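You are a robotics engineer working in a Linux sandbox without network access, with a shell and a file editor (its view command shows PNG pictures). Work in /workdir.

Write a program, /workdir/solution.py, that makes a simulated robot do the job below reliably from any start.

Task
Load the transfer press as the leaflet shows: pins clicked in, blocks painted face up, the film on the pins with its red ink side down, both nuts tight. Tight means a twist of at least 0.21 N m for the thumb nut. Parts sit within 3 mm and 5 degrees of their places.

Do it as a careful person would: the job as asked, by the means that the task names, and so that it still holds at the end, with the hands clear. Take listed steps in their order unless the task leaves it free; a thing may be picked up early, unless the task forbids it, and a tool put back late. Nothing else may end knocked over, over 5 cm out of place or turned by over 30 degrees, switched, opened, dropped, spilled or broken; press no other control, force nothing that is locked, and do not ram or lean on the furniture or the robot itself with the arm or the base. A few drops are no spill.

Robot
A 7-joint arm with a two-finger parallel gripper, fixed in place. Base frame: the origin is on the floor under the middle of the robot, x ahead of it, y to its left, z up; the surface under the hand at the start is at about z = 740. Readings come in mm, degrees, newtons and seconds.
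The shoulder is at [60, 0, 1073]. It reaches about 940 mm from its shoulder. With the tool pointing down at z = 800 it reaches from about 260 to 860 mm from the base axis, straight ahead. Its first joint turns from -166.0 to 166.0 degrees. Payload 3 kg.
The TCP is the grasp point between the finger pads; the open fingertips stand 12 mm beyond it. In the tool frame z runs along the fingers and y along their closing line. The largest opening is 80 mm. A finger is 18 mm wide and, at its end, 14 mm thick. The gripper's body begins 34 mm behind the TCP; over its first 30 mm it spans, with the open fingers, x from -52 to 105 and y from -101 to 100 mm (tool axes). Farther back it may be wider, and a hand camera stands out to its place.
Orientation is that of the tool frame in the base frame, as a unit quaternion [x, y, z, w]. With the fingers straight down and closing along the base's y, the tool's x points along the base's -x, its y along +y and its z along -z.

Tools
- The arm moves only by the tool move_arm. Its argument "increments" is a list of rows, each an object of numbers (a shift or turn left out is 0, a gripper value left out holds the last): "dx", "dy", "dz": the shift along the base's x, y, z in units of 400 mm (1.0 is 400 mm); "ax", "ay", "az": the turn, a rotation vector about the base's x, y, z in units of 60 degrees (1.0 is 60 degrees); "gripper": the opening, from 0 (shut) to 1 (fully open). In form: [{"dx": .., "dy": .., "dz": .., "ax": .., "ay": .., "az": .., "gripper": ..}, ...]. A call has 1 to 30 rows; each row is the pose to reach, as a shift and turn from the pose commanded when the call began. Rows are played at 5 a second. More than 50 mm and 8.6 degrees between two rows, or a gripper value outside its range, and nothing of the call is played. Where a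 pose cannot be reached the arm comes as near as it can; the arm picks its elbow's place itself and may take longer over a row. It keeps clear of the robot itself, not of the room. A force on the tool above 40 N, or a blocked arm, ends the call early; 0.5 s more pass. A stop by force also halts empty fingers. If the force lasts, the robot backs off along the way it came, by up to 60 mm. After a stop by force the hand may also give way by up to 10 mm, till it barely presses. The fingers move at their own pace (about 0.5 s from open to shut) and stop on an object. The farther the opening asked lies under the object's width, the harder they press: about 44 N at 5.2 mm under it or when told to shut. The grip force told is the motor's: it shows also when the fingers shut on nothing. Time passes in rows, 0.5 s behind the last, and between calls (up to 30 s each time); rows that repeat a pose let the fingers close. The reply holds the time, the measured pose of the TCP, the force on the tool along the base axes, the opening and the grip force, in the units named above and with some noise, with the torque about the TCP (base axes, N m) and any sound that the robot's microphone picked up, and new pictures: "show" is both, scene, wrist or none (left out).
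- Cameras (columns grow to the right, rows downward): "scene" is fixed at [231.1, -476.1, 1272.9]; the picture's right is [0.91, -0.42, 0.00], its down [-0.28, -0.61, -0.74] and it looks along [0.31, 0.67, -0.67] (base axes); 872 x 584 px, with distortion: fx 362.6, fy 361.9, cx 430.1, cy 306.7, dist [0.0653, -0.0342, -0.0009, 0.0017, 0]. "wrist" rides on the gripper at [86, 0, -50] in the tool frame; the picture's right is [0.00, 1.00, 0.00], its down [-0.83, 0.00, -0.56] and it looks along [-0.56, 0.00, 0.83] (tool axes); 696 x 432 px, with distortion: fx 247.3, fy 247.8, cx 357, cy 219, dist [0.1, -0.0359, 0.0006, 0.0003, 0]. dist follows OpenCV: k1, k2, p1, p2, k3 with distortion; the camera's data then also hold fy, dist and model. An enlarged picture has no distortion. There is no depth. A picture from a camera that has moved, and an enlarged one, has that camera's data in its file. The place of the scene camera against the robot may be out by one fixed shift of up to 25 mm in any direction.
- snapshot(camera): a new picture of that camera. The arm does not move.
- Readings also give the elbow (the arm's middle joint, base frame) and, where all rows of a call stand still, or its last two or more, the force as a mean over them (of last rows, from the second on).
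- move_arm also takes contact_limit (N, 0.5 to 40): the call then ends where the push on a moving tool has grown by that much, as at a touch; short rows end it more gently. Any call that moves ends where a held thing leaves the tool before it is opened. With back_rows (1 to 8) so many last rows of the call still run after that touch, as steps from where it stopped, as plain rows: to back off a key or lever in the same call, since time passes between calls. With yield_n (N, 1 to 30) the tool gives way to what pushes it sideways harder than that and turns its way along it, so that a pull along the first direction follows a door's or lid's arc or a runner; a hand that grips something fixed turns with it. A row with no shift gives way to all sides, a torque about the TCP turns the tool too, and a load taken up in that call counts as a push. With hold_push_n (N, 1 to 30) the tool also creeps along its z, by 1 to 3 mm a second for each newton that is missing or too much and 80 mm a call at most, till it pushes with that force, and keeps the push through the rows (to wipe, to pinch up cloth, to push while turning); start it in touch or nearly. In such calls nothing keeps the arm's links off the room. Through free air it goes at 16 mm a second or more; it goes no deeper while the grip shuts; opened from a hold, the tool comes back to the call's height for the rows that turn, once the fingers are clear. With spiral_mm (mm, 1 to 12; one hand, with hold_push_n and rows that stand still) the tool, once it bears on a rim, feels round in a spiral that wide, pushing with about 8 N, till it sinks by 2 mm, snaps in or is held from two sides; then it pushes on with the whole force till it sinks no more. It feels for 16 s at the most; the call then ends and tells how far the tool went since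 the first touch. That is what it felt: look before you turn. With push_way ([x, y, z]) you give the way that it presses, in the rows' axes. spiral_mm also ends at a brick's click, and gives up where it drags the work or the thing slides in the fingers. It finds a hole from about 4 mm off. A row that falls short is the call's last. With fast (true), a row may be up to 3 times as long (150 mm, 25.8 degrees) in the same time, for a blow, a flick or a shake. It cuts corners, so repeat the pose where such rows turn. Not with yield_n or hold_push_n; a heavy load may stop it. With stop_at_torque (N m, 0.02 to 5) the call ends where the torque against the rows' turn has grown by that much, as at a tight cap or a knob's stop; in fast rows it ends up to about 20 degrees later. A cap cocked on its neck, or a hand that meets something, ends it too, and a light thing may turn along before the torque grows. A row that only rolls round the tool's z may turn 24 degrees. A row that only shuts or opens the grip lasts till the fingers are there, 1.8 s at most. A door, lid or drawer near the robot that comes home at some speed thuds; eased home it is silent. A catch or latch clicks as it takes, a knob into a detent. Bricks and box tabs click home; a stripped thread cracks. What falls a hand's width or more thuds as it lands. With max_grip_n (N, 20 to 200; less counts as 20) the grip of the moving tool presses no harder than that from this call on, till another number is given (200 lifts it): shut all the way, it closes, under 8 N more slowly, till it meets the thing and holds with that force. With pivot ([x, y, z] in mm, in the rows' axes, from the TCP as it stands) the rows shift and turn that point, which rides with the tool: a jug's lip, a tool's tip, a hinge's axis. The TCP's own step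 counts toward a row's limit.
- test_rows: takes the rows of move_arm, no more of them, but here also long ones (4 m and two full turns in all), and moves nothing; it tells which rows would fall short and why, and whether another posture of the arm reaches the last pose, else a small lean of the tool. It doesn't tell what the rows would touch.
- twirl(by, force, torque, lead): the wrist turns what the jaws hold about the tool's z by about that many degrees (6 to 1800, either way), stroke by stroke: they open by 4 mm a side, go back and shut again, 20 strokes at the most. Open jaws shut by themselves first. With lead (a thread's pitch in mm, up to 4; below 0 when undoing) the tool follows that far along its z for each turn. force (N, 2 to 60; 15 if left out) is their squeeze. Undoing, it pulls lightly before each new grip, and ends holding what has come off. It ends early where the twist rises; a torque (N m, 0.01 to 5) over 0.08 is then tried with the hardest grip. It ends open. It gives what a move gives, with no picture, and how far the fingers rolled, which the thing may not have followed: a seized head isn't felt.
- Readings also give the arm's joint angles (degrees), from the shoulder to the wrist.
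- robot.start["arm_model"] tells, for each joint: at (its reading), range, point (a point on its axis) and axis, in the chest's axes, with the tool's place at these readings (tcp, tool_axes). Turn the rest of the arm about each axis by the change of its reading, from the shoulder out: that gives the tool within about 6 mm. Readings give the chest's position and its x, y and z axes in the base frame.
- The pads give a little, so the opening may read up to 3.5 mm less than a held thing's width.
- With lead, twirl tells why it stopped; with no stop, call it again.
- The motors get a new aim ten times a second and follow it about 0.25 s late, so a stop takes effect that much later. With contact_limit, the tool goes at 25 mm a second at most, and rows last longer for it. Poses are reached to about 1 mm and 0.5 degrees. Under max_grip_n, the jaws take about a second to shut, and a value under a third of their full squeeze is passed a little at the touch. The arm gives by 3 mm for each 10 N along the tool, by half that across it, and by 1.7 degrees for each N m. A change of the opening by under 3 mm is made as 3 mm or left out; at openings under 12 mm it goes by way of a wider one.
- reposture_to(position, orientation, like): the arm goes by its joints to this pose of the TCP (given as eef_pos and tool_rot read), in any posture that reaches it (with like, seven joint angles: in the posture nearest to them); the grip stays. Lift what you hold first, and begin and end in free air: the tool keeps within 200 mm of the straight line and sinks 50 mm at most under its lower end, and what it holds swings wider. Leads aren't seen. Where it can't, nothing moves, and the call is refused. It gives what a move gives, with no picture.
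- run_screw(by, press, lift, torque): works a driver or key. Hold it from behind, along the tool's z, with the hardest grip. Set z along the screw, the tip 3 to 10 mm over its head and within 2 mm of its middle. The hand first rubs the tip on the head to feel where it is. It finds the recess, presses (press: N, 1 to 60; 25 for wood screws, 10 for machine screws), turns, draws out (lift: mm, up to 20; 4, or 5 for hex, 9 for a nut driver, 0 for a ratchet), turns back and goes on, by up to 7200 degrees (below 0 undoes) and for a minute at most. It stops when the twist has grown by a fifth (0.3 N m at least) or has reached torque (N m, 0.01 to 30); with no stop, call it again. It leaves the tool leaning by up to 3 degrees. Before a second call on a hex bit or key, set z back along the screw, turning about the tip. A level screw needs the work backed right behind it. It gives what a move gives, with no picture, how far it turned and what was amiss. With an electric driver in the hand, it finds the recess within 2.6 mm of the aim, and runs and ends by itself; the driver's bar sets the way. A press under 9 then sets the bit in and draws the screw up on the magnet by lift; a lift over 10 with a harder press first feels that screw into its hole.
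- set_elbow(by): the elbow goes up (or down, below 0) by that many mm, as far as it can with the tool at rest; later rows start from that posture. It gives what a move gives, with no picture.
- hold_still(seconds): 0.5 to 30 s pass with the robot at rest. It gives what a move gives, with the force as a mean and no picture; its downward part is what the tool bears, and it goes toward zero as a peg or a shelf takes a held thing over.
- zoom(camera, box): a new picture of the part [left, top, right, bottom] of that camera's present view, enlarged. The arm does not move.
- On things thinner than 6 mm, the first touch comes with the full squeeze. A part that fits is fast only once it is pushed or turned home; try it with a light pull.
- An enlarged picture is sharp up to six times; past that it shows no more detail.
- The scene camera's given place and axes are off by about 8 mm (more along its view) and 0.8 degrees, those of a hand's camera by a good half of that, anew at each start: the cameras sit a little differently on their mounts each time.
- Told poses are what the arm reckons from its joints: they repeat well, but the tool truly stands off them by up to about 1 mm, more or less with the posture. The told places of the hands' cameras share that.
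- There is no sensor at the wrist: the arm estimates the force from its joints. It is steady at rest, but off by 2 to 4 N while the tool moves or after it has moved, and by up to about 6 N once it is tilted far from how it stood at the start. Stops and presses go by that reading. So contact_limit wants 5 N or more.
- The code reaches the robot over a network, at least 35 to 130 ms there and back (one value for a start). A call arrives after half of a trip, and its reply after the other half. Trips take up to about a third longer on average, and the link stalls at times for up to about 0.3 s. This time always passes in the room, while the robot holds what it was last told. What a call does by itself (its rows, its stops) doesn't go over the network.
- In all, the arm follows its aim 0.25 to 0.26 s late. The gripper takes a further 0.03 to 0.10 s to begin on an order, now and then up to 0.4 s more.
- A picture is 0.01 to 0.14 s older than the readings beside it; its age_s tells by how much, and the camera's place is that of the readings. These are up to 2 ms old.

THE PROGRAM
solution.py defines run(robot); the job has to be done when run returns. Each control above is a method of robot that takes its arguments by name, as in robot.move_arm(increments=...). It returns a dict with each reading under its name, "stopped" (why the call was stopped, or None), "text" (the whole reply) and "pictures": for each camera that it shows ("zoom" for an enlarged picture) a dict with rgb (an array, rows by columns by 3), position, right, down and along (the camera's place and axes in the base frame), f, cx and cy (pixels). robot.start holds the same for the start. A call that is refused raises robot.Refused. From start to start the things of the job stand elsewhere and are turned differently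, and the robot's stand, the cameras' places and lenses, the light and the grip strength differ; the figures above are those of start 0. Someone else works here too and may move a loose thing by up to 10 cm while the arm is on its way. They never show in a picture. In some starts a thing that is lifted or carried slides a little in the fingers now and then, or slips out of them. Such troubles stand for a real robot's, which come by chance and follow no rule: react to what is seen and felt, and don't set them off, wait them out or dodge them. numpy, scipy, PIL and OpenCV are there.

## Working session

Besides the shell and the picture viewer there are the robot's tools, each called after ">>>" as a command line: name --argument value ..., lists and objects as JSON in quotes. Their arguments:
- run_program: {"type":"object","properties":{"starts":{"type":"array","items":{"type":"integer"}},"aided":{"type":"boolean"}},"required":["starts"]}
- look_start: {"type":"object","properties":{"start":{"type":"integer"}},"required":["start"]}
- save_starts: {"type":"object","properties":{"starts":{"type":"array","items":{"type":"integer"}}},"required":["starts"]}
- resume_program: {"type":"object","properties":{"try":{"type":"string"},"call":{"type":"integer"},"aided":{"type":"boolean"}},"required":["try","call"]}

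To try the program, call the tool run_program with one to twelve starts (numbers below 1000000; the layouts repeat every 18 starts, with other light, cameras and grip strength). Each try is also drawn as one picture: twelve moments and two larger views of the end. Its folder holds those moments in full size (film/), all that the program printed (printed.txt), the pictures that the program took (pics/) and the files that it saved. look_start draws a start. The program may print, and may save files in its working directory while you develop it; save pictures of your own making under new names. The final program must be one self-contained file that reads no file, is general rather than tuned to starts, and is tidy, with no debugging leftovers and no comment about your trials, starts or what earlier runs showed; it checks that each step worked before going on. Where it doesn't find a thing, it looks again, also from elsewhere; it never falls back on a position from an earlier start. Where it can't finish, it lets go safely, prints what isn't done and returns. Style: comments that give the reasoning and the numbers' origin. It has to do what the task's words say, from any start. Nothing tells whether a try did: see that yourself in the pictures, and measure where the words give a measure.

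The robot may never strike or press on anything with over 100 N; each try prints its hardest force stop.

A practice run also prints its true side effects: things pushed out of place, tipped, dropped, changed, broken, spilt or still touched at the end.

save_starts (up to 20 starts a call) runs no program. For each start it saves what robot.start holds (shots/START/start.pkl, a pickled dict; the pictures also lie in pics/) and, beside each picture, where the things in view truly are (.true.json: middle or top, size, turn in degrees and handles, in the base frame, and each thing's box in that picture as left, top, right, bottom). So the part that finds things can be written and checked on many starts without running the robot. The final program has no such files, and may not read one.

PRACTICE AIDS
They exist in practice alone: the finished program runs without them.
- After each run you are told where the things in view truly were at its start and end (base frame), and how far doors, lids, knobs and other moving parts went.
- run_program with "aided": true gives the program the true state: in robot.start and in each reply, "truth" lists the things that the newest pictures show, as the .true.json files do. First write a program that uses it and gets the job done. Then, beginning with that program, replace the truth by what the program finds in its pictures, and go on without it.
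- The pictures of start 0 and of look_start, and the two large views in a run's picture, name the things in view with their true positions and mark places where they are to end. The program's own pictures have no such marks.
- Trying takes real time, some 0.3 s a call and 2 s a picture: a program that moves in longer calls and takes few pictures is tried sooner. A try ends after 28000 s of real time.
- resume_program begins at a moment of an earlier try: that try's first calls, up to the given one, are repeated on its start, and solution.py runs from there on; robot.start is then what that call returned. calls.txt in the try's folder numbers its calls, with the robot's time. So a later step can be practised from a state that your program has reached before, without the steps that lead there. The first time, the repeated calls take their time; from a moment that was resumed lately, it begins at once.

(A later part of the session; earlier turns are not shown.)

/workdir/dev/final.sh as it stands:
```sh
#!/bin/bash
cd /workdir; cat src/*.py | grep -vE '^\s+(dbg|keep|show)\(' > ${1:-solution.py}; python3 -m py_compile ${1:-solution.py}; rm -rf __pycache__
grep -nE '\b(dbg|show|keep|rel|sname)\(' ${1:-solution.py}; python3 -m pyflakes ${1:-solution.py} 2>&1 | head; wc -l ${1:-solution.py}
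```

```bash
cd /workdir; cat src/00_head.py src/60_cell.py src/70_grips.py
```

```text
"""Load the transfer press as its leaflet shows.

The order is the leaflet's: both pins clicked into their holes, the white, yellow and blue blocks in
their pockets paint up, the film on the pins with its red side down, the platen, the collars, and
the nuts, which are run down and tightened in turn.

The press is found first, and its known shape calibrates the hand's camera. Then the bench is looked
over for the parts. Each one is measured afresh before it is gripped, again in the fingers, and once
more in its place. A step that goes wrong is begun anew; a part that has been moved or has slipped
from the hand is searched for.
"""



# ---------------------------------------------------------------------------------------------
# The robot at the bench: what stands where, and getting about without touching it.
# ---------------------------------------------------------------------------------------------

def hand_down(yaw, lean=0.0, slope=0.0):
    """A tool pose whose camera looks along `yaw`. Leaning raises the camera's side; `slope` is the closing line's."""
    return turn(Z, yaw) @ turn(X, slope) @ turn(Y, lean) @ DOWN


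# The arm lags and cuts corners by some mm at speed, so it crosses the bench with this much room.
ROOMY = 14
# Loose parts may have been moved since they were seen; with that room over this, the hand clears them.
CLUTTER = Solids([box((-400, 400), (-215, 254), (0, 11))])

Held = collections.namedtuple("Held", "name shape hold")      # `hold` is its pose in the tool frame


class Cell:
    def __init__(self, robot):
        self.robot, self.arm = robot, Arm(robot)
        self.press = self.bench = None       # the press is loose; the bench's frame is where it first stood
        self.things = {}                     # name: (shape, pose)
        self.held = None
        self.scene_correction = np.eye(4)

    def covers(self, without=()):
        return Solids(solid for name, (shape, at) in self.things.items() if name not in without
                      for solid in shape.solids.moved(at))

    def obstacles(self, without=()):
        return PRESS.solids.moved(self.press) + (ROOM + WALL).moved(self.bench) + self.covers(without)

    def posture(self, tool, obstacles, joints=None):
        """Joints for a tool pose at which wrist and forearm touch nothing; or None."""
        kinematics = self.arm.kinematics
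        joints = kinematics.natural(tool) if joints is None else kinematics.solve(tool, joints)
        if joints is None or (kinematics.links(joints).gaps(obstacles + kinematics.BODY).min() < 5
                              or PALM.moved(tool).gaps(kinematics.BODY).min() < 20):
            return None
        return joints

    def body(self, opening):
        """The hand with what it holds, in the tool frame."""
        held = self.held.shape.solids.moved(self.held.hold) if self.held else Solids()
        return PALM + fingers(opening) + held

    def way_out(self, tool, body, obstacles):
        """The nearest pose, straight from `tool`, above which the way up is free; or None."""
        # The hand may stay as close to things as it is, but come no closer.
        least = min(3, self.clearance([tool], body, obstacles) - 0.5)
        ways = [-tool[:3, 2]] + [turn(Z, a)[:3, 0] for a in range(0, 360, 45)]
        for step in [np.zeros(3)] + [length * way for length in (25, 50, 90) for way in ways]:
            out = shift(*step) @ tool
            if (self.clearance([tool, out, shift(z=150) @ out], body, obstacles) > least
                    and (not step.any() or self.posture(out, obstacles) is not None)):
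                return out
        return None

    def travel(self, target, opening=None):
        """Go to a pose, getting out from under things first and in under them last."""
        arm, obstacles = self.arm, self.obstacles()
        bodies = self.body(arm.width), self.body(arm.width if opening is None else opening)
        first, last = (self.way_out(t, body, obstacles) for t, body in zip((arm.tool, target), bodies))
        if last is None or self.posture(target, obstacles) is None:
            raise Trouble("a pose is out of reach")
        # The arm lets its elbow sink sideways over time, but the plans reckon with it up.
        if abs(arm.joints[2]) > 25:
            arm.note(self.robot.set_elbow(by=200))
            dbg("elbow", arm.joints)
        if first is not None and distance(first, arm.tool) > 1:
            arm.go([first], mm=10)
        body = bodies[0] + bodies[1]
        # Close to the wall or to the robot itself the hand has no room to turn.
        detours = [], [self.hub(last)], [self.hub(arm.tool), self.hub(last)]
        if not any(self.cross([*stops, last], lift, body, opening) for stops in detours for lift in (0, 100)):
            dbg("HUB", rel(self, arm.tool), arm.joints, rel(self, target))
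            arm.follow([shift(z=max(0, BENCH_Z + 260 - arm.tool[2, 3])) @ arm.tool], mm=20, opening=opening)
            self.reposture(shift(z=BENCH_Z + 300 - last[2, 3]) @ self.hub(last))
            if not any(self.cross([last], lift, body, opening) for lift in (0, 100, 200)):
                raise Trouble("there is no free way to a pose")
        if distance(last, target) > 1:
            arm.go([target], mm=10)

    def hub(self, tool):
        """A pose drawn in or out till the wrist is at an easy distance from the shoulder's axis."""
        out = (apply(tool, (0, 0, -210)) - self.arm.kinematics.points[0]) * (1, 1, 0)
        return shift(*unit(out) * np.clip(np.linalg.norm(out), 380, 480) - out) @ tool

    def route(self, stops, lift, body):
        """The way through the stops, no higher over what stands between than is safe, so that
        nothing has far to fall; or None. It runs at least `lift` above its lower end."""
        kinematics, pace = self.arm.kinematics, 20 if self.held else 35
        way, joints = [self.arm.tool.copy()], self.arm.joints
        for start, stop in zip(way + stops, stops):
            goal = kinematics.natural(stop)
            if goal is None:
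                return None
            # The hand turns as it would if all joints ran evenly, which is the way that they allow.
            count = max(steps_between(start, stop, pace, 7), int(np.abs(goal - joints).max() / 8))
            way += [pose(kinematics.forward(joints + p * (goal - joints))[0][:3, :3], between(start, stop, p)[:3, 3])
                    for p in np.arange(1, count) / count] + [stop.copy()]
            joints = goal
        terrain = PRESS.solids.moved(self.press) + (ROOM + CLUTTER).moved(self.bench) + self.covers()
        low = min(way[0][2, 3], way[-1][2, 3]) + lift
        for t in way:
            t[2, 3] = low if self.held else max(low, t[2, 3])
            while (lack := ROOMY - body.moved(t).gaps(terrain).min()) > 0:
                t[2, 3] += max(lack, 5)
        # Each height is kept for a step before and behind, and reached by a slope.
        heights = np.array([t[2, 3] for t in way])
        for i, t in enumerate(way):
            t[2, 3] = (heights - 1.5 * pace * np.maximum(np.abs(np.arange(len(way)) - i) - 1, 0)).max()
        return way

    def cross(self, stops, lift, body, opening):
        """Up, along the route and down. Returns whether it is clear and within the arm's reach."""
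        arm, obstacles, way = self.arm, self.obstacles(), self.route(stops, lift, body)
        if way is None:
            return False
        # Only the wall can be closer than ROOMY. The hand may stay as close to it as it is at either end.
        room = self.clearance(way, body, obstacles)
        if (room < min(7, *(self.clearance([t], body, obstacles) - 0.7 for t in (way[0], way[-1])))
                or not self.reaches(way + stops[-1:], obstacles)):
            return False
        dbg("cross", len(stops), lift, room, len(way), round(max(t[2, 3] for t in way) - BENCH_Z)) if self.held or len(stops) > 1 or lift or room < 10 else 0
        if distance(arm.tool, way[0]) > 1:
            arm.go(way[:1], mm=20)
        arm.go(way[1:], opening=opening, **({} if room > 10 else dict(mm=12, degrees=3)))
        if distance(stops[-1], way[-1]) > 1:
            arm.go(stops[-1:], mm=20)
        return True

    @staticmethod
    def clearance(way, body, obstacles):
        return min(body.moved(t).gaps(obstacles).min() for t in way[:1] + cut(way, 12, 6))

    def reaches(self, way, obstacles):
        joints = self.arm.joints
        for t in cut([self.arm.tool] + way, 40, 15):
            joints = self.posture(t, obstacles, joints)
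            if joints is None:
                return False
        return True

    def reposture(self, target):
        like = self.arm.kinematics.natural(target)
        try:
            self.arm.note(self.robot.reposture_to(
                position=target[:3, 3].tolist(), like=(self.arm.joints if like is None else like).tolist(),
                orientation=Rotation.from_matrix(target[:3, :3]).as_quat().tolist()))
        except self.robot.Refused as refusal:
            raise Trouble(f"the arm cannot change its posture ({refusal})")

    def lookout(self, point, away, yaw, slant=0.0, covers=Solids()):
        """A reachable pose whose camera is `away` from a point and sees it `slant` off plumb.

        The camera looks along `yaw` if it can and `covers` hide nothing, else as near to that as it can."""
        obstacles, hand, choices = self.obstacles(), PALM + fingers(80), []
        marks = patch(shift(*point), 10)
        for back, off, more in itertools.product((0, 40, 80, 140), range(-180, 180, 20), (0, 15, 30, 45)):
            if slant + more <= 50:
                # At a lean of 34 degrees the camera looks straight down; less spares the reach.
                tool = hand_down(yaw + off, 20 - slant - more)
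                eye = point + (away + back) * (turn(Z, yaw + off) @ turn(Y, -slant - more))[:3, 2]
                tool[:3, 3] = eye - tool[:3, :3] @ MOUNT[:3, 3]
                choices.append((back + abs(off) / 2 + 3 * more + 400 * covers.hide(marks, eye).mean(), tool))
        for _, tool in sorted(choices, key=lambda choice: choice[0]):
            if (self.arm.kinematics.may_reach(tool) and hand.moved(tool).gaps(obstacles).min() > 20
                    and self.posture(tool, obstacles) is not None and self.way_out(tool, hand, obstacles) is not None):
                return tool
        raise Trouble("there is no place to look from")

    def look(self, at, half, *viewpoint):
        """An enlarged picture of the patch +-half round the pose `at`."""
        self.travel(self.lookout(at[:3, 3], *viewpoint), 80)
        view = self.arm.zoom(patch(at, *half))
        view.subject = at, half
        return view

    def scene_view(self, points):
        """An enlarged picture from the fixed camera that takes in the points."""
        lens = View(self.robot.start["pictures"]["scene"], self.scene_correction)
        self.arm.note(self.robot.hold_still(seconds=0.5))
        reply = self.robot.zoom(camera="scene", box=lens.frame_round(points))
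        return View(reply["pictures"]["zoom"], self.scene_correction, (PALM + fingers(self.arm.width)).moved(self.arm.tool))

    @property
    def facing(self):
        return heading(self.bench[:3, 1])

    def find_press(self):
        arm, start = self.arm, self.robot.start["pictures"]
        self.press, score = spot_press(arm.view(start["wrist"]))
        if score < 0.7:
            self.press, score = max((self.press, score), spot_press(View(start["scene"])), key=lambda f: f[1])
        # Failing that, look round from high above everything.
        for yaw in (45, 0, 90, -45, -90):
            if score > 0.6:
                break
            arm.go([shift(z=1150 - arm.tool[2, 3]) @ arm.tool])
            self.reposture(turn(Z, yaw) @ shift(480, 0, 1150) @ DOWN)
            self.press, score = spot_press(arm.snapshot())
        if score <= 0.6:
            raise Trouble("the press is nowhere in sight")
        self.press[2, 3] = BENCH_Z
        self.bench = self.press
        overall = self.scene_view(patch(self.press, 190, 110, BED))
        # Until the bench has been looked over, all beside the press counts as tall as the film.
        self.things["unseen"] = (Shape([box((side * 130, side * 420), (-220, 200), (0, 160)) for side in (-1, 1)]), self.press)
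        views, sightings = [], []
        # Views from several sides tell the camera's seat from the press's place; those from over
        # its two ends tell its heading from a roll of the camera.
        for x, yaw, slant in ((0, 0, 0), (70, 70, 20), (70, 0, 35), (-70, 0, 0), (-70, -70, 20), (0, -140, 0)):
            self.travel(self.lookout(apply(self.press, (x, 0, BED + 15)), 270, self.facing + yaw, slant))
            view = arm.zoom(patch(self.press, 150, 75, BED + 15))
            seen, score = sight_press(view, self.press, 15 if views else 60)
            if score > 0.6:
                if not views:
                    self.press = self.bench = levelled(seen)
                views.append(view)
                sightings.append(seen)
        if len(views) < 3:
            raise Trouble("the press could not be made out from close by")
        self.press, arm.correction = calibrate(views, *seat_from_sightings(views, sightings, self.press))
        self.bench = self.press
        # The fixed camera's told place may be out by 33 mm; the press shows by how much.
        seen, score = sight_press(overall, self.press, 45)
        if score > 0.6:
            self.scene_correction = inv(overall.told) @ self.press @ inv(seen) @ overall.told
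        dbg("scene", score, untwist(inv(self.press) @ seen))
        dbg("calibrated", untwist(self.press), untwist(arm.correction), [support([v], PRESS, self.press) for v in views])
        dbg("  per view", np.array([untwist(inv(self.press @ shift(z=BED)) @ fit([v], PRESS, self.press, (1, 1, 1, .1, .1, .1), .5)[0] @ shift(z=BED))[:3] for v in views]).ravel())


# ---------------------------------------------------------------------------------------------
# Ways to take hold of each part. Each has a cost, which says how far it is from the plain way.
# ---------------------------------------------------------------------------------------------

# `hold` is the part's pose in the tool frame once the fingers have shut on its `width`. A `rough`
# grip shifts or turns the part as it shuts, so it only serves to get it out of a tight place.
Grip = collections.namedtuple("Grip", "cost tool hold opening width rough")

# Beyond -30 degrees the camera, and beyond 45 the hand's back, would meet the bench.
LEANS = (0, 10, -10, 17, -17, 24, -24, 30, -30, 38, 45)
# A pin has to turn by 90 degrees. Taken at these leans it goes in at -20 to -28, where the palm
# clears the studs; for that the pin has to lie on something, or the palm meets the bench.
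PIN_LEANS = (70, 66, 62)


def level_grips(at, point, width, yaws, slides, tips, leans=LEANS, cost=0.0, aside=0.0, rough=False):
    """Grips at a point with the closing line level and the fingertips no lower than `tips`."""
    for yaw, lean in itertools.product(yaws, leans):
        hand, (ahead, across, _) = hand_down(yaw, lean)[:3, :3], turn(Z, yaw)[:3, :3].T
        height = max(point[2], tips + TIP * np.cos(np.radians(lean)) + 9 * abs(np.sin(np.radians(lean))))
        for slide in slides:
            tool = pose(hand, np.r_[point[:2], height] + slide * ahead)
            for price, spare in ((0, 11), (4, 6.5)):
                yield Grip(cost + abs(lean) / 3 + abs(slide - slides[0]) + price, shift(*aside * across) @ tool,
                           inv(tool) @ at, min(80, width + spare + 2 * abs(aside)), width, rough)


def squared(at):
    """A round part's pose with its y level, so that only its heading and tilt are left."""
    return shift(*at[:3, 3]) @ turn(Z, heading(at[:3, 2])) @ turn(Y, tilt(at))


def round_grips(shape, at, rises):
    """Grips across a round part; only one whose axis is plumb can be taken from any side."""
    centre, width = at[:3, 3], 2 * shape.solids.halves[0, 0]
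    tips, plumb = lowest(shape.solids.moved(at)) + 1.5, not 10 < tilt(at) < 170
    for yaw in range(0, 360, 10) if plumb else heading(at[:3, 2]) + np.array([0, 180]):
        turned = shift(*centre) @ turn(Z, yaw) @ turn(Y, 180 * round(tilt(at) / 180)) if plumb else squared(at)
        for rise in rises:
            yield from level_grips(turned, centre + rise * Z, width, [yaw], (0, 4, -4), tips + rise, cost=rise)


def pin_grips(at):
    yield from round_grips(PIN, at, (0, 7, 11) if abs(tilt(at) - 90) > 45 else (0, 3))
    # To go in, it is held towards its thin end, so that the fingertips stay above the press.
    if abs(tilt(at) - 90) <= 10:
        yield from level_grips(squared(at), at[:3, 3], 14, [heading(at[:3, 2])], [11], at[2, 3] - 5.5, PIN_LEANS)


def slanted_grips(at, solid, axes):
    """Grips on a box of a part that does not lie flat, closing along one of the given axes of its own."""
    middle, half = at @ solid[0], solid[1]
    for axis, way in itertools.product(axes, (1, -1)):
        line, width = way * middle[:3, axis], 2 * half[axis]
        slope = np.degrees(np.arcsin(np.clip(line[2], -1, 1)))
        for lean, back, slide in itertools.product(LEANS, range(0, 29, 4), (0, 6, -6)) if abs(slope) < 50 else ():
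            tool = shift(*middle[:3, 3]) @ hand_down(heading(line) - 90, lean, slope) @ shift(slide, 0, -back)
            # At least the pads' last 6 mm lie on it.
            if (np.abs(apply(inv(middle) @ tool, (0, 0, TIP - 6))) < half).all():
                yield Grip((abs(lean) + abs(slope)) / 3 + back / 2 + abs(slide), tool, inv(tool) @ at,
                           min(80, width + 10), width, False)


def film_grips(at):
    """Grips on the faces of the film's red tab, coming in askew: the wrist cannot bend far
    enough to offer it to the press from straight ahead."""
    for side, slant in itertools.product((1, -1), range(-75, 76, 15)):
        hand = shift(80 * np.sin(np.radians(slant)), -63) @ turn(Z, slant) @ pose(np.c_[side * X, -side * Z, Y])
        yield Grip(abs(abs(slant) - 30) / 5, at @ hand, inv(hand), 22, 2, False)


def grips_for(shape, at):
    """The grips that leave a part as it lies until the fingers have shut."""
    along = heading(at[:3, 0])
    if shape is FILM:
        return list(film_grips(at))
    if shape in (PLATEN, BLOCK) and tilt(at) > 5:
        return list(slanted_grips(at, list(shape.solids)[-1], (1,) if shape is PLATEN else (0, 1)))
    if shape is PLATEN:
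        # Along its 69 mm handle; off the middle only where the reach is short.
        return list(level_grips(at, apply(at, (0, 0, 11)), 20, (along, along + 180), (0, 8, -8, 16, -16, 24, -24), at[2, 3]))
    if shape is BLOCK:
        # The fingertips stay at least 8 mm up its side, to end above the pocket's rim.
        return [grip for width, yaw in ((69.8, along), (44.8, along + 90)) for rise in (0, 3) for grip in level_grips(
            at, at[:3, 3], width, (yaw, yaw + 180), (0, 5, -5, 10, -10), at[2, 3] - 1 + rise, LEANS[:7], 2 * rise)]
    return list(pin_grips(at) if shape is PIN else round_grips(shape, at, (0, 5) if 10 < tilt(at) < 170 else [0]))


def rough_grips(shape, at):
    """Grips on a small part from any side: the pads turn it square or hold it by friction. Where
    the palm has no room over it, the hand stands aside and one finger sweeps it to the other."""
    solids, centre = shape.solids.moved(at), at[:3, 3]
    for skew in range(0, 360, 9):
        yaw = heading(at[:3, 2]) + skew
        across = turn(Z, yaw)[:3, 1]
        width = 2 * max(np.abs((solids.poses[:, :3, 3] - centre) @ across)
                        + solids.extent(np.tile(across, (len(solids.round), 1, 1)))[:, 0])
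        off_square = min(abs((skew + 90) % 180 - 90), abs(skew % 180 - 90) + 10)
        for aside in (aside for aside in (0, 8, -8, 16, -16, 24, -24) if width + 2 * abs(aside) < 74):
            grips = functools.partial(level_grips, squared(at), centre, width, [yaw], tips=lowest(solids) + 1.5,
                                      cost=8 + off_square / 2 + abs(aside) / 2, aside=aside, rough=True)
            yield from grips(slides=(0, 4, -4))
            # Where a pin lies against a pocket's rim, fingertips above the rim just reach its axis.
            if shape is PIN and abs(aside) < 10:
                yield from grips(slides=(0, 4, -4), leans=LEANS[:5], tips=centre[2] + 0.3, cost=35 + off_square / 2)
            # End to end, a pin can be taken from the foot of the leaflet, but only within a few degrees of lean.
            if shape is PIN and skew % 180 == 90:
                yield from grips(slides=(-7, -6), leans=(-4.5, -6, -8))


def ways_to_lay(shape, at):
    """(price, turn, falls flat) for each way to tip a part that lies at `at` as it is laid down again."""
    # Let go within 35 degrees of flat, a part falls flat. Long ones move as they do so.
    price = 0 if shape in (COLLAR, NUT) else 10
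    tips = [(abs(tip) / 2 + price * bool(tip), tip + flip, True) for tip in (0, 12, -12, 24, -24, 35, -35)
            for flip in ((0, 180) if shape is COLLAR else [0])]
    # One that lies upside down is first stood on its side, which it falls onto from 105 degrees.
    if shape in (COLLAR, NUT):
        tips.append((25, min(tilt(at), 105 if shape is NUT else 180), False))
    elif shape is BLOCK and tilt(at) > 120:
        tips += [(tip / 3, way * tip, False) for tip in (90, 105) for way in (1, -1)]
    return [(price, turn(axis, tip), flat) for price, tip, flat in tips for axis in ((X, Y) if shape is BLOCK else [Y])]
```

```bash
cd /workdir; cat src/30_models.py src/40_arm.py src/50_bench.py
```

```text
# ---------------------------------------------------------------------------------------------
# The things of the job, as measured in enlarged pictures. The press frame has its origin on the
# bench under the middle of the press, x along it to the right, y towards the leaflet, z up.
# ---------------------------------------------------------------------------------------------

BENCH_Z = 740.0
BED = 40.0                                   # top of the press
POCKET_X = {"white block": -66.0, "yellow block": 0.0, "blue block": 66.0}     # the order in the leaflet's step 3
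POCKET_Y = -11.0
PIN_HOLES = [(-50.0, 44.0), (50.0, 44.0)]
STUDS = [(-119.0, -11.0), (119.0, -11.0)]
STUD_TOP = 98.5


def make_press():
    solids = [box((-135, 135), (-59, 59), (0, BED))]
    edges = [rectangle((-135, 135), (-59, 59), BED, 5)]
    for x in POCKET_X.values():
        outer_x, outer_y = (x - 26.2, x + 26.2), (POCKET_Y - 38.7, POCKET_Y + 38.7)
        # The rim's outer top edge, and the foot of the chamfer inside it.
        edges += [rectangle(outer_x, outer_y, 46.2, 4),
                  rectangle((x - 23.3, x + 23.3), (POCKET_Y - 35.9, POCKET_Y + 35.9), 44.3, 4)]
        for s in (-1, 1):
            solids += [box((x + s * 24.5, x + s * 26.2), outer_y, (BED, 46.2)),
                       box(outer_x, (POCKET_Y + s * 37, POCKET_Y + s * 38.7), (BED, 46.2))]
    edges += [ring(4.3, BED, 20, *hole) for hole in PIN_HOLES]
    edges += [ring(2.95, STUD_TOP, 16, *stud) for stud in STUDS]
    solids += [rod(3.95, (BED, STUD_TOP - 1.5), *stud) for stud in STUDS]
    return Shape(solids, edges, [rod(3.9, (46, STUD_TOP - 3), *stud) for stud in STUDS], 2.5)


PRESS = make_press()

# The leaflet leans back at 58 degrees right behind the press; the wall is behind that.
ROOM = Solids([(shift(0, 72, 4) @ turn(X, 58) @ shift(0, 155, -20), (212, 157, 20), False),
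               box((-210, 210), (72, 266), (0, 5)),
               box((-400, 1500), (-215, 254), (-40, 0))])
WALL = Solids([box((-1500, 1500), (265, 400), (-700, 1500))])

# A pin's z runs from the thick peg to the thin one; its origin is the middle of the body.
PIN = Shape([rod(7, (-9, 9)), rod(4, (-18.7, -9)), rod(3, (9, 17.7)), rod(2.75, (-20, -9)), rod(1.8, (9, 19))],
            [ring(7, -9, 32), ring(7, 9, 32), ring(2.75, -20, 14), ring(1.8, 19, 10)],
            [rod(7, (-9, 9)), rod(4, (-18, -9)), rod(3, (9, 17))], 0.8)
# The others have their origin in the middle of their height. The nut's boss is towards -z.
COLLAR = Shape([rod(12, (-5, 5))], [ring(r, z, n) for z in (-4.8, 4.8) for r, n in ((11.9, 48), (4.5, 24))],
               [rod(12, (-4, 4))])
NUT = Shape([rod(15.6, (-3.2, 8)), rod(9, (-8, -3.2))],
            [ring(15.6, 8, 56), ring(15.6, -3.2, 56), ring(9, -8, 28), ring(4.25, 8, 24), ring(4.25, -8, 24)],
            [rod(16, (-2, 6))])
BLOCK = Shape([box((-22.4, 22.4), (-34.9, 34.9), (-9, 9))], [cage((-22.4, 22.4), (-34.9, 34.9), (-8.5, 9), 2.5)])
# From close by, the lower edge of its 4 mm of paint can be clearer than the top edge, and be taken for it.
HELD_BLOCK = Shape(BLOCK.solids, [BLOCK.edges, rectangle((-22.4, 22.4), (-34.9, 34.9), 5, 2.5)])
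PLATEN = Shape([box((-134, 134), (-41, 41), (-21, -3.5)), box((-34.5, 34.5), (-10, 10), (-3.5, 21))],
               [rectangle((-134, 134), (-40.8, 40.8), -3.5, 5), cage((-34.5, 34.5), (-10, 10), (-3.5, 19), 3),
                ring(4.7, -3.5, 24, -119), ring(4.7, -3.5, 24, 119)])
BOARD = Shape([box((-80, 80), (-60, 60), (-8, 8))], [rectangle((-80, 80), (-60, 60), 8, 4)])
HOLDER = Shape([box((-106, 106), (-35, 35), (-16, -6)), box((-106, 106), (-7, 7), (-6, 16))],
               [rectangle((-106, 106), (-35, 35), -6, 4), rectangle((-106, 106), (-7, 7), 16, 4)])
# The film lies in its x-y plane with the holes towards +y and the red side towards -z.
FILM_HOLE_Y = 60.0
FILM = Shape([box((-100, 100), (-73, 73), (-1, 1))],
             [edges for z in (-1, 1) for edges in (
                 rectangle((-100.2, 100.2), (-73, 73), z, 6), rectangle((-98, 98), (-70.6, -35), z, 3),
                 rectangle((-92, 92), (-32.7, 43), z, 6))])
IN_SLOT = shift(z=67) @ turn(X, -90)         # its pose in the holder, holes down


# ---------------------------------------------------------------------------------------------
# The hand, in the tool frame (outlined from the fixed camera), and its camera.
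# ---------------------------------------------------------------------------------------------

MOUNT = pose(np.array([[0, -0.8267, -0.5626], [1, 0, 0], [0, -0.5626, 0.8267]]), (86.2, 0, -50.7))
MOUNT[:3, :3] = Rotation.from_matrix(MOUNT[:3, :3]).as_matrix()
DOWN = pose(np.diag([-1.0, 1, -1]))          # fingers down, the camera on the side of -x
TIP = 12.8                                   # how far the fingertips stand beyond the TCP
PALM = Solids([box((-22, 22), (-103, 103), (-60, -34)), box((-30, 30), (-104, 104), (-132, -60)),
               box((-52, -30), (-18, 18), (-87, -47)),
               (MOUNT @ shift(0, 0, -13), (15, 13, 13), False), box((30, 85), (-6, 6), (-103, -68)),
               rod(46, (-215, -112)), box((-42, 42), (-92, 0), (-160, -118))])


def fingers(opening):
    """Each finger is a pad 14 mm thick and a shank that stands out to 26 mm."""
    inner = opening / 2
    return Solids(part for s in (-1, 1) for part in (
        box((-9, 9), (s * inner, s * (inner + 14)), (-10, TIP)),
        box((-10, 10), (s * (inner + 4), s * (inner + 20)), (-20, -10)),
        box((-11, 11), (s * (inner + 8), s * (inner + 27)), (-37, -20))))


def jaws(opening):
    """The room that the pads sweep as they shut."""
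    return Solids([box((-9, 9), (-opening / 2, opening / 2), (-10, TIP))])


# ---------------------------------------------------------------------------------------------
# The arm.
# ---------------------------------------------------------------------------------------------

class Trouble(Exception):
    """A step did not go as it should; it may be tried again."""


class Kinematics:
    """The arm's joints, for telling beforehand what it reaches and where its wrist will be."""

    # The robot's own column and the plate that it stands on (base frame).
    BODY = Solids([rod(95, (BENCH_Z, 1130), 60), box((-190, 180), (-130, 225), (690, BENCH_Z))])

    def __init__(self, start):
        model = start["arm_model"]
        chest = np.array(start["chest position"])
        self.at, self.range = np.array(model["at"]), np.array(model["range"])
        self.points, self.axes = np.array(model["point"]) + chest, unit(model["axis"])
        self.tool = pose(np.array(model["tool_axes"]).T, model["tcp"] + chest)

    def forward(self, joints):
        """The tool's pose, and a point on each joint's axis with that axis."""
        t, points, axes = np.eye(4), np.empty((7, 3)), np.empty((7, 3))
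        for i, change in enumerate(np.radians(joints - self.at)):
            points[i], axes[i] = t[:3, :3] @ self.points[i] + t[:3, 3], t[:3, :3] @ self.axes[i]
            rot = cv2.Rodrigues(change * self.axes[i])[0]
            t = t @ pose(rot, self.points[i] - rot @ self.points[i])
        return t @ self.tool, points, axes

    def solve(self, target, joints):
        """Damped least squares from the given joints, 6 degrees inside the limits; or None."""
        low, high = self.range[:, 0] + 6, self.range[:, 1] - 6
        joints = np.clip(joints, low, high)
        for k in range(40):
            tool, points, axes = self.forward(joints)
            # 300 mm weigh as much as one radian.
            miss = np.r_[(target[:3, 3] - tool[:3, 3]) / 300,
                         Rotation.from_matrix(target[:3, :3] @ tool[:3, :3].T).as_rotvec()]
            if np.abs(miss).max() < 2e-3 and k > 2:
                return joints
            slopes = np.vstack([np.cross(axes, tool[:3, 3] - points).T / 300, axes.T])
            miss *= min(1, 0.5 / np.linalg.norm(miss))
            # The spare freedom keeps the elbow up and the joints off their limits.
            wish = np.clip(low + 20 - joints, 0, None) - np.clip(joints - high + 20, 0, None)
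            wish[2] -= 0.5 * joints[2]
            wish = np.radians(wish) * 0.3 * (k < 20)
            for _ in range(2):
                move = wish + slopes.T @ np.linalg.solve(slopes @ slopes.T + 1e-3 * np.eye(6), miss - slopes @ wish)
                stuck = ((joints <= low) & (move < 0)) | ((joints >= high) & (move > 0))
                if not stuck.any():
                    break
                slopes, wish = slopes * ~stuck, wish * ~stuck
            joints = np.clip(joints + np.degrees(move), low, high)
        return None

    def may_reach(self, target):
        """A quick test: the last joint's housing, 210 mm behind the TCP, is within 800 mm."""
        return np.linalg.norm(target[:3, 3] - 210 * target[:3, 2] - self.points[0]) < 800

    def swivel(self, target):
        return heading(target[:3, 3] - 210 * target[:3, 2] - self.points[0])

    def roll(self, target):
        """About where the last joint stands at a pose; it grows as the hand turns clockwise."""
        roll = self.swivel(target) - heading((swing(target[:3, 2], -Z) @ target)[:3, 0]) + 180
        middle = self.range[6].mean()
        return (roll - middle + 180) % 360 - 180 + middle

    def natural(self, target):
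        """Joints for a pose in the plain elbow-up posture; or None."""
        if not self.may_reach(target):
            return None
        joints = self.solve(target, np.array([self.swivel(target), 15, 0, 110, 0, 55, self.roll(target)]))
        return None if joints is None or abs(joints[0] - self.swivel(target)) > 45 else joints

    def links(self, joints):
        """The wrist's housing and the forearm."""
        _, points, axes = self.forward(joints)
        forearm = unit(points[3] - points[4])
        return Solids([(shift(*points[4]) @ swing(Z, axes[5]), (55, 55, 85), True),
                       (shift(*points[4] + 190 * forearm) @ swing(Z, forearm), (75, 75, 150), True)])

    def ease(self, joints):
        """Degrees from the nearest joint limit."""
        return min((joints - self.range[:, 0]).min(), (self.range[:, 1] - joints).min())


class Arm:
    """Moves and pictures. Rows are laid out from the measured pose, so errors never add up."""

    def __init__(self, robot):
        self.robot = robot
        self.kinematics = Kinematics(robot.start)
        self.correction = np.eye(4)
        self.snaps = 0                       # how often a catch has been heard to take
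        self.note(robot.start)

    def note(self, reply):
        self.tool = pose(Rotation.from_quat(reply["tool_rot"]).as_matrix(), reply["eef_pos"])
        self.joints = np.array(reply["joint angles"])
        self.width, self.squeeze, self.force = reply["width"], reply["grasp_force"], np.array(reply["force"])
        self.snaps += any(sound in reply["text"].partition("heard")[2] for sound in ("snap", "click"))
        return reply

    def rows(self, poses, opening=None):
        rows = []
        for t in poses:
            spin = Rotation.from_matrix(t[:3, :3] @ self.tool[:3, :3].T).as_rotvec(degrees=True)
            values = np.r_[(t[:3, 3] - self.tool[:3, 3]) / 400, spin / 60]
            rows.append(dict(zip(("dx", "dy", "dz", "ax", "ay", "az"), values.tolist())))
            if opening is not None:
                rows[-1]["gripper"] = float(np.clip(opening / 80, 0, 1))
        return rows

    def follow(self, waypoints, mm=40, degrees=7.5, opening=None, **options):
        """Go through the waypoints in rows of at most that size. Returns the last reply."""
        poses = cut([self.tool, *waypoints], mm, degrees)
        while poses:
            # A call holds 30 rows, and its turn has to stay under half a circle.
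            count = min(30, int(170 / degrees))
            poses[:1] = cut([self.tool, poses[0]], 48, 8.3)
            part, poses = poses[:count], poses[count:]
            reply = self.note(self.robot.move_arm(increments=self.rows(part, opening), **options))
            if reply["stopped"]:
                break
        return reply

    def go(self, waypoints, **options):
        """A move through free air: any stop, or falling short, is trouble."""
        reply = self.follow(waypoints, **options)
        # Rows count from the commanded pose, which after a push lies deeper than the hand was.
        if not reply["stopped"] and 3 < distance(self.tool, waypoints[-1]) < 20:
            reply = self.follow(waypoints[-1:], mm=10)
        miss = untwist(inv(self.tool) @ waypoints[-1])
        if reply["stopped"] or np.linalg.norm(miss[:3]) > 5 or np.linalg.norm(miss[3:]) > 3:
            raise Trouble(f"a move ended early ({reply['stopped'] or 'out of reach'})")

    def push(self, force, rows=6, **options):
        """Bear straight down with that force for so many rows."""
        return self.note(self.robot.move_arm(increments=self.rows([self.tool] * rows), hold_push_n=force,
                                             push_way=[0, 0, -1], **options))

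    def relieve(self):
        """Stop bearing down, or the hand would jump ahead when the fingers open."""
        for _ in range(3):
            if self.force[2] < 3.5:
                break
            # The arm gives by about 0.4 mm for each newton.
            self.follow([shift(z=0.35 * self.force[2]) @ self.tool] * 2, mm=5)

    def settle(self, target):
        """Come to a pose more exactly than the 1 mm and 0.5 degrees of a single move."""
        for _ in range(4):
            miss = untwist(inv(self.tool) @ target)
            if np.linalg.norm(miss[:3]) < 0.3 and np.linalg.norm(miss[3:]) < 0.15:
                break
            self.go([target, target], mm=15, degrees=4)

    def spin(self, by, point, fast=False):
        """Turn the hand clockwise, as seen from above, about the plumb line through a point."""
        count = int(np.ceil(abs(by) / (23 if fast else 8)))
        rows = [dict(az=-by * (i + 1) / count / 60) for i in range(count)]
        pivot = [*(point - self.tool[:3, 3])[:2].tolist(), 0]
        return self.note(self.robot.move_arm(increments=rows, pivot=pivot, fast=fast))

    def twist(self, readings):
        """The twist against a clockwise turn, as a mean at rest: one reading scatters by 0.07 N m."""
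        return np.mean([self.note(self.robot.hold_still(seconds=0.5))["ft_torque"][2] for _ in range(readings)])

    def grip(self, opening, **options):
        return self.note(self.robot.move_arm(increments=self.rows([self.tool] * 2, opening), **options))

    def view(self, picture):
        tool = View(picture).told @ inv(MOUNT)
        view = View(picture, self.correction, (fingers(self.width + 1) + fingers(self.width - 1)).moved(tool))
        view.tool = tool
        return view

    def snapshot(self):
        return self.view(self.robot.snapshot(camera="wrist")["pictures"]["wrist"])

    def zoom(self, points):
        """An enlarged picture that takes in the given points, as far as the camera sees them."""
        # A picture is older than the readings, so the arm has to have come to rest.
        self.note(self.robot.hold_still(seconds=0.5))
        lens = View(self.robot.start["pictures"]["wrist"])
        lens.camera = self.tool @ MOUNT @ self.correction
        return self.view(self.robot.zoom(camera="wrist", box=lens.frame_round(points))["pictures"]["zoom"])


# ---------------------------------------------------------------------------------------------
# Finding the press, which gives the frame for everything else.
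# ---------------------------------------------------------------------------------------------

def patch(at, x, y=None, z=0.0):
    """Points round the rim of a rectangle +-x, +-y in the frame `at`."""
    y = x if y is None else y
    return apply(at, [(i * x, j * y, z) for i in (-1, 0, 1) for j in (-1, 0, 1)])


def levelled(at):
    """The pose stood square on the bench."""
    return shift(*at[:2, 3], BENCH_Z) @ turn(Z, heading(at[:3, 0]))


def spot_press(view):
    """The press's rough pose from one wide picture, with its support; the best green patch wins."""
    frame, mm = shift(400, 0, BENCH_Z + BED), 4
    image, valid, _ = view.plan(frame, (700, 1000), mm)
    red, green, blue = np.moveaxis(image + 8, 2, 0)
    # The press is the only green thing on the bench, but the leaflet has pictures of it.
    share = cv2.blur((valid & (green > 1.02 * red) & (green > 1.02 * blue)).astype(np.float32), (25, 25))
    best = (np.eye(4), 0.0)
    for _ in range(6):
        _, most, _, (u, v) = cv2.minMaxLoc(share)
        if most < 0.3:
            break
        cv2.circle(share, (u, v), 22, 0, -1)
        place = frame @ shift(u * mm - 700, v * mm - 1000, -BED)
        # Its front faces the robot, give or take a quarter turn.
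        facing = heading(place[:3, 3]) - 90
        guesses = [place @ turn(Z, facing + a) for a in range(-90, 90, 3)]
        for _, guess in search([view], PRESS, guesses, 100, 2.0, keep=2):
            best = max(best, fit([view], PRESS, guess, (5, 5, 5, 0, 0, 2), 3), key=lambda f: f[1])
    return best


def calibrate(views, press, correction):
    """Fit the press's pose and the camera's seat on the hand to several pictures at once."""
    def model(x):
        return press @ twist(x[:6]), [view.told @ correction @ twist(x[6:]) for view in views]

    # The camera's told place is off by some 5 mm and 0.5 degrees.
    x, _ = adjust(views, PRESS, model, (5, 5, 0, 0, 0, 1, 5, 5, 5, 0.5, 0.5, 0.5), 1.0)
    return press @ twist(x[:6]), correction @ twist(x[6:])


def sight_press(view, press, reach):
    """The press's pose as this one picture has it, with its support."""
    guesses = [press @ turn(Z, a) @ shift(z=z) for a in (-1, -0.5, 0, 0.5, 1) for z in range(-16, 17, 4)]
    return max((fit([view], PRESS, guess, (5, 5, 5, 0.5, 0.5, 1), 1.5)
                for _, guess in search([view], PRESS, guesses, reach, 0.7)), key=lambda f: f[1])


def seat_from_sightings(views, sightings, press):
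    """A first seat of the camera: the one that brings the single sightings together."""
    corners = patch(np.eye(4), 100, 40, BED)

    def misses(x):
        return np.concatenate([(apply(view.told @ twist(x[6:]) @ inv(view.camera) @ seen, corners)
                                - apply(press @ twist(x[:6]), corners)).ravel() for view, seen in zip(views, sightings)]
                              + [x / (10, 10, 0.03, 0.03, 0.03, 5, 5, 5, 5, 0.5, 0.5, 0.5)])

    x = least_squares(misses, np.zeros(12), loss="soft_l1").x
    return press @ shift(*x[:2]) @ turn(Z, x[5]), twist(x[6:])
```

```bash
cd /workdir; dev/final.sh; python3 /tmp/unused.py solution.py; grep -nE "^\s+(dbg|keep|show)" solution.py | head; cp solution.py /tmp/final_v1.py; rm -rf /tmp/src_057; cp -r src /tmp/src_057
```

```text
python3.13: No module named pyflakes
2484 solution.py
unused __add__
unused __iter__
undefined set()
long lines 18 129
```

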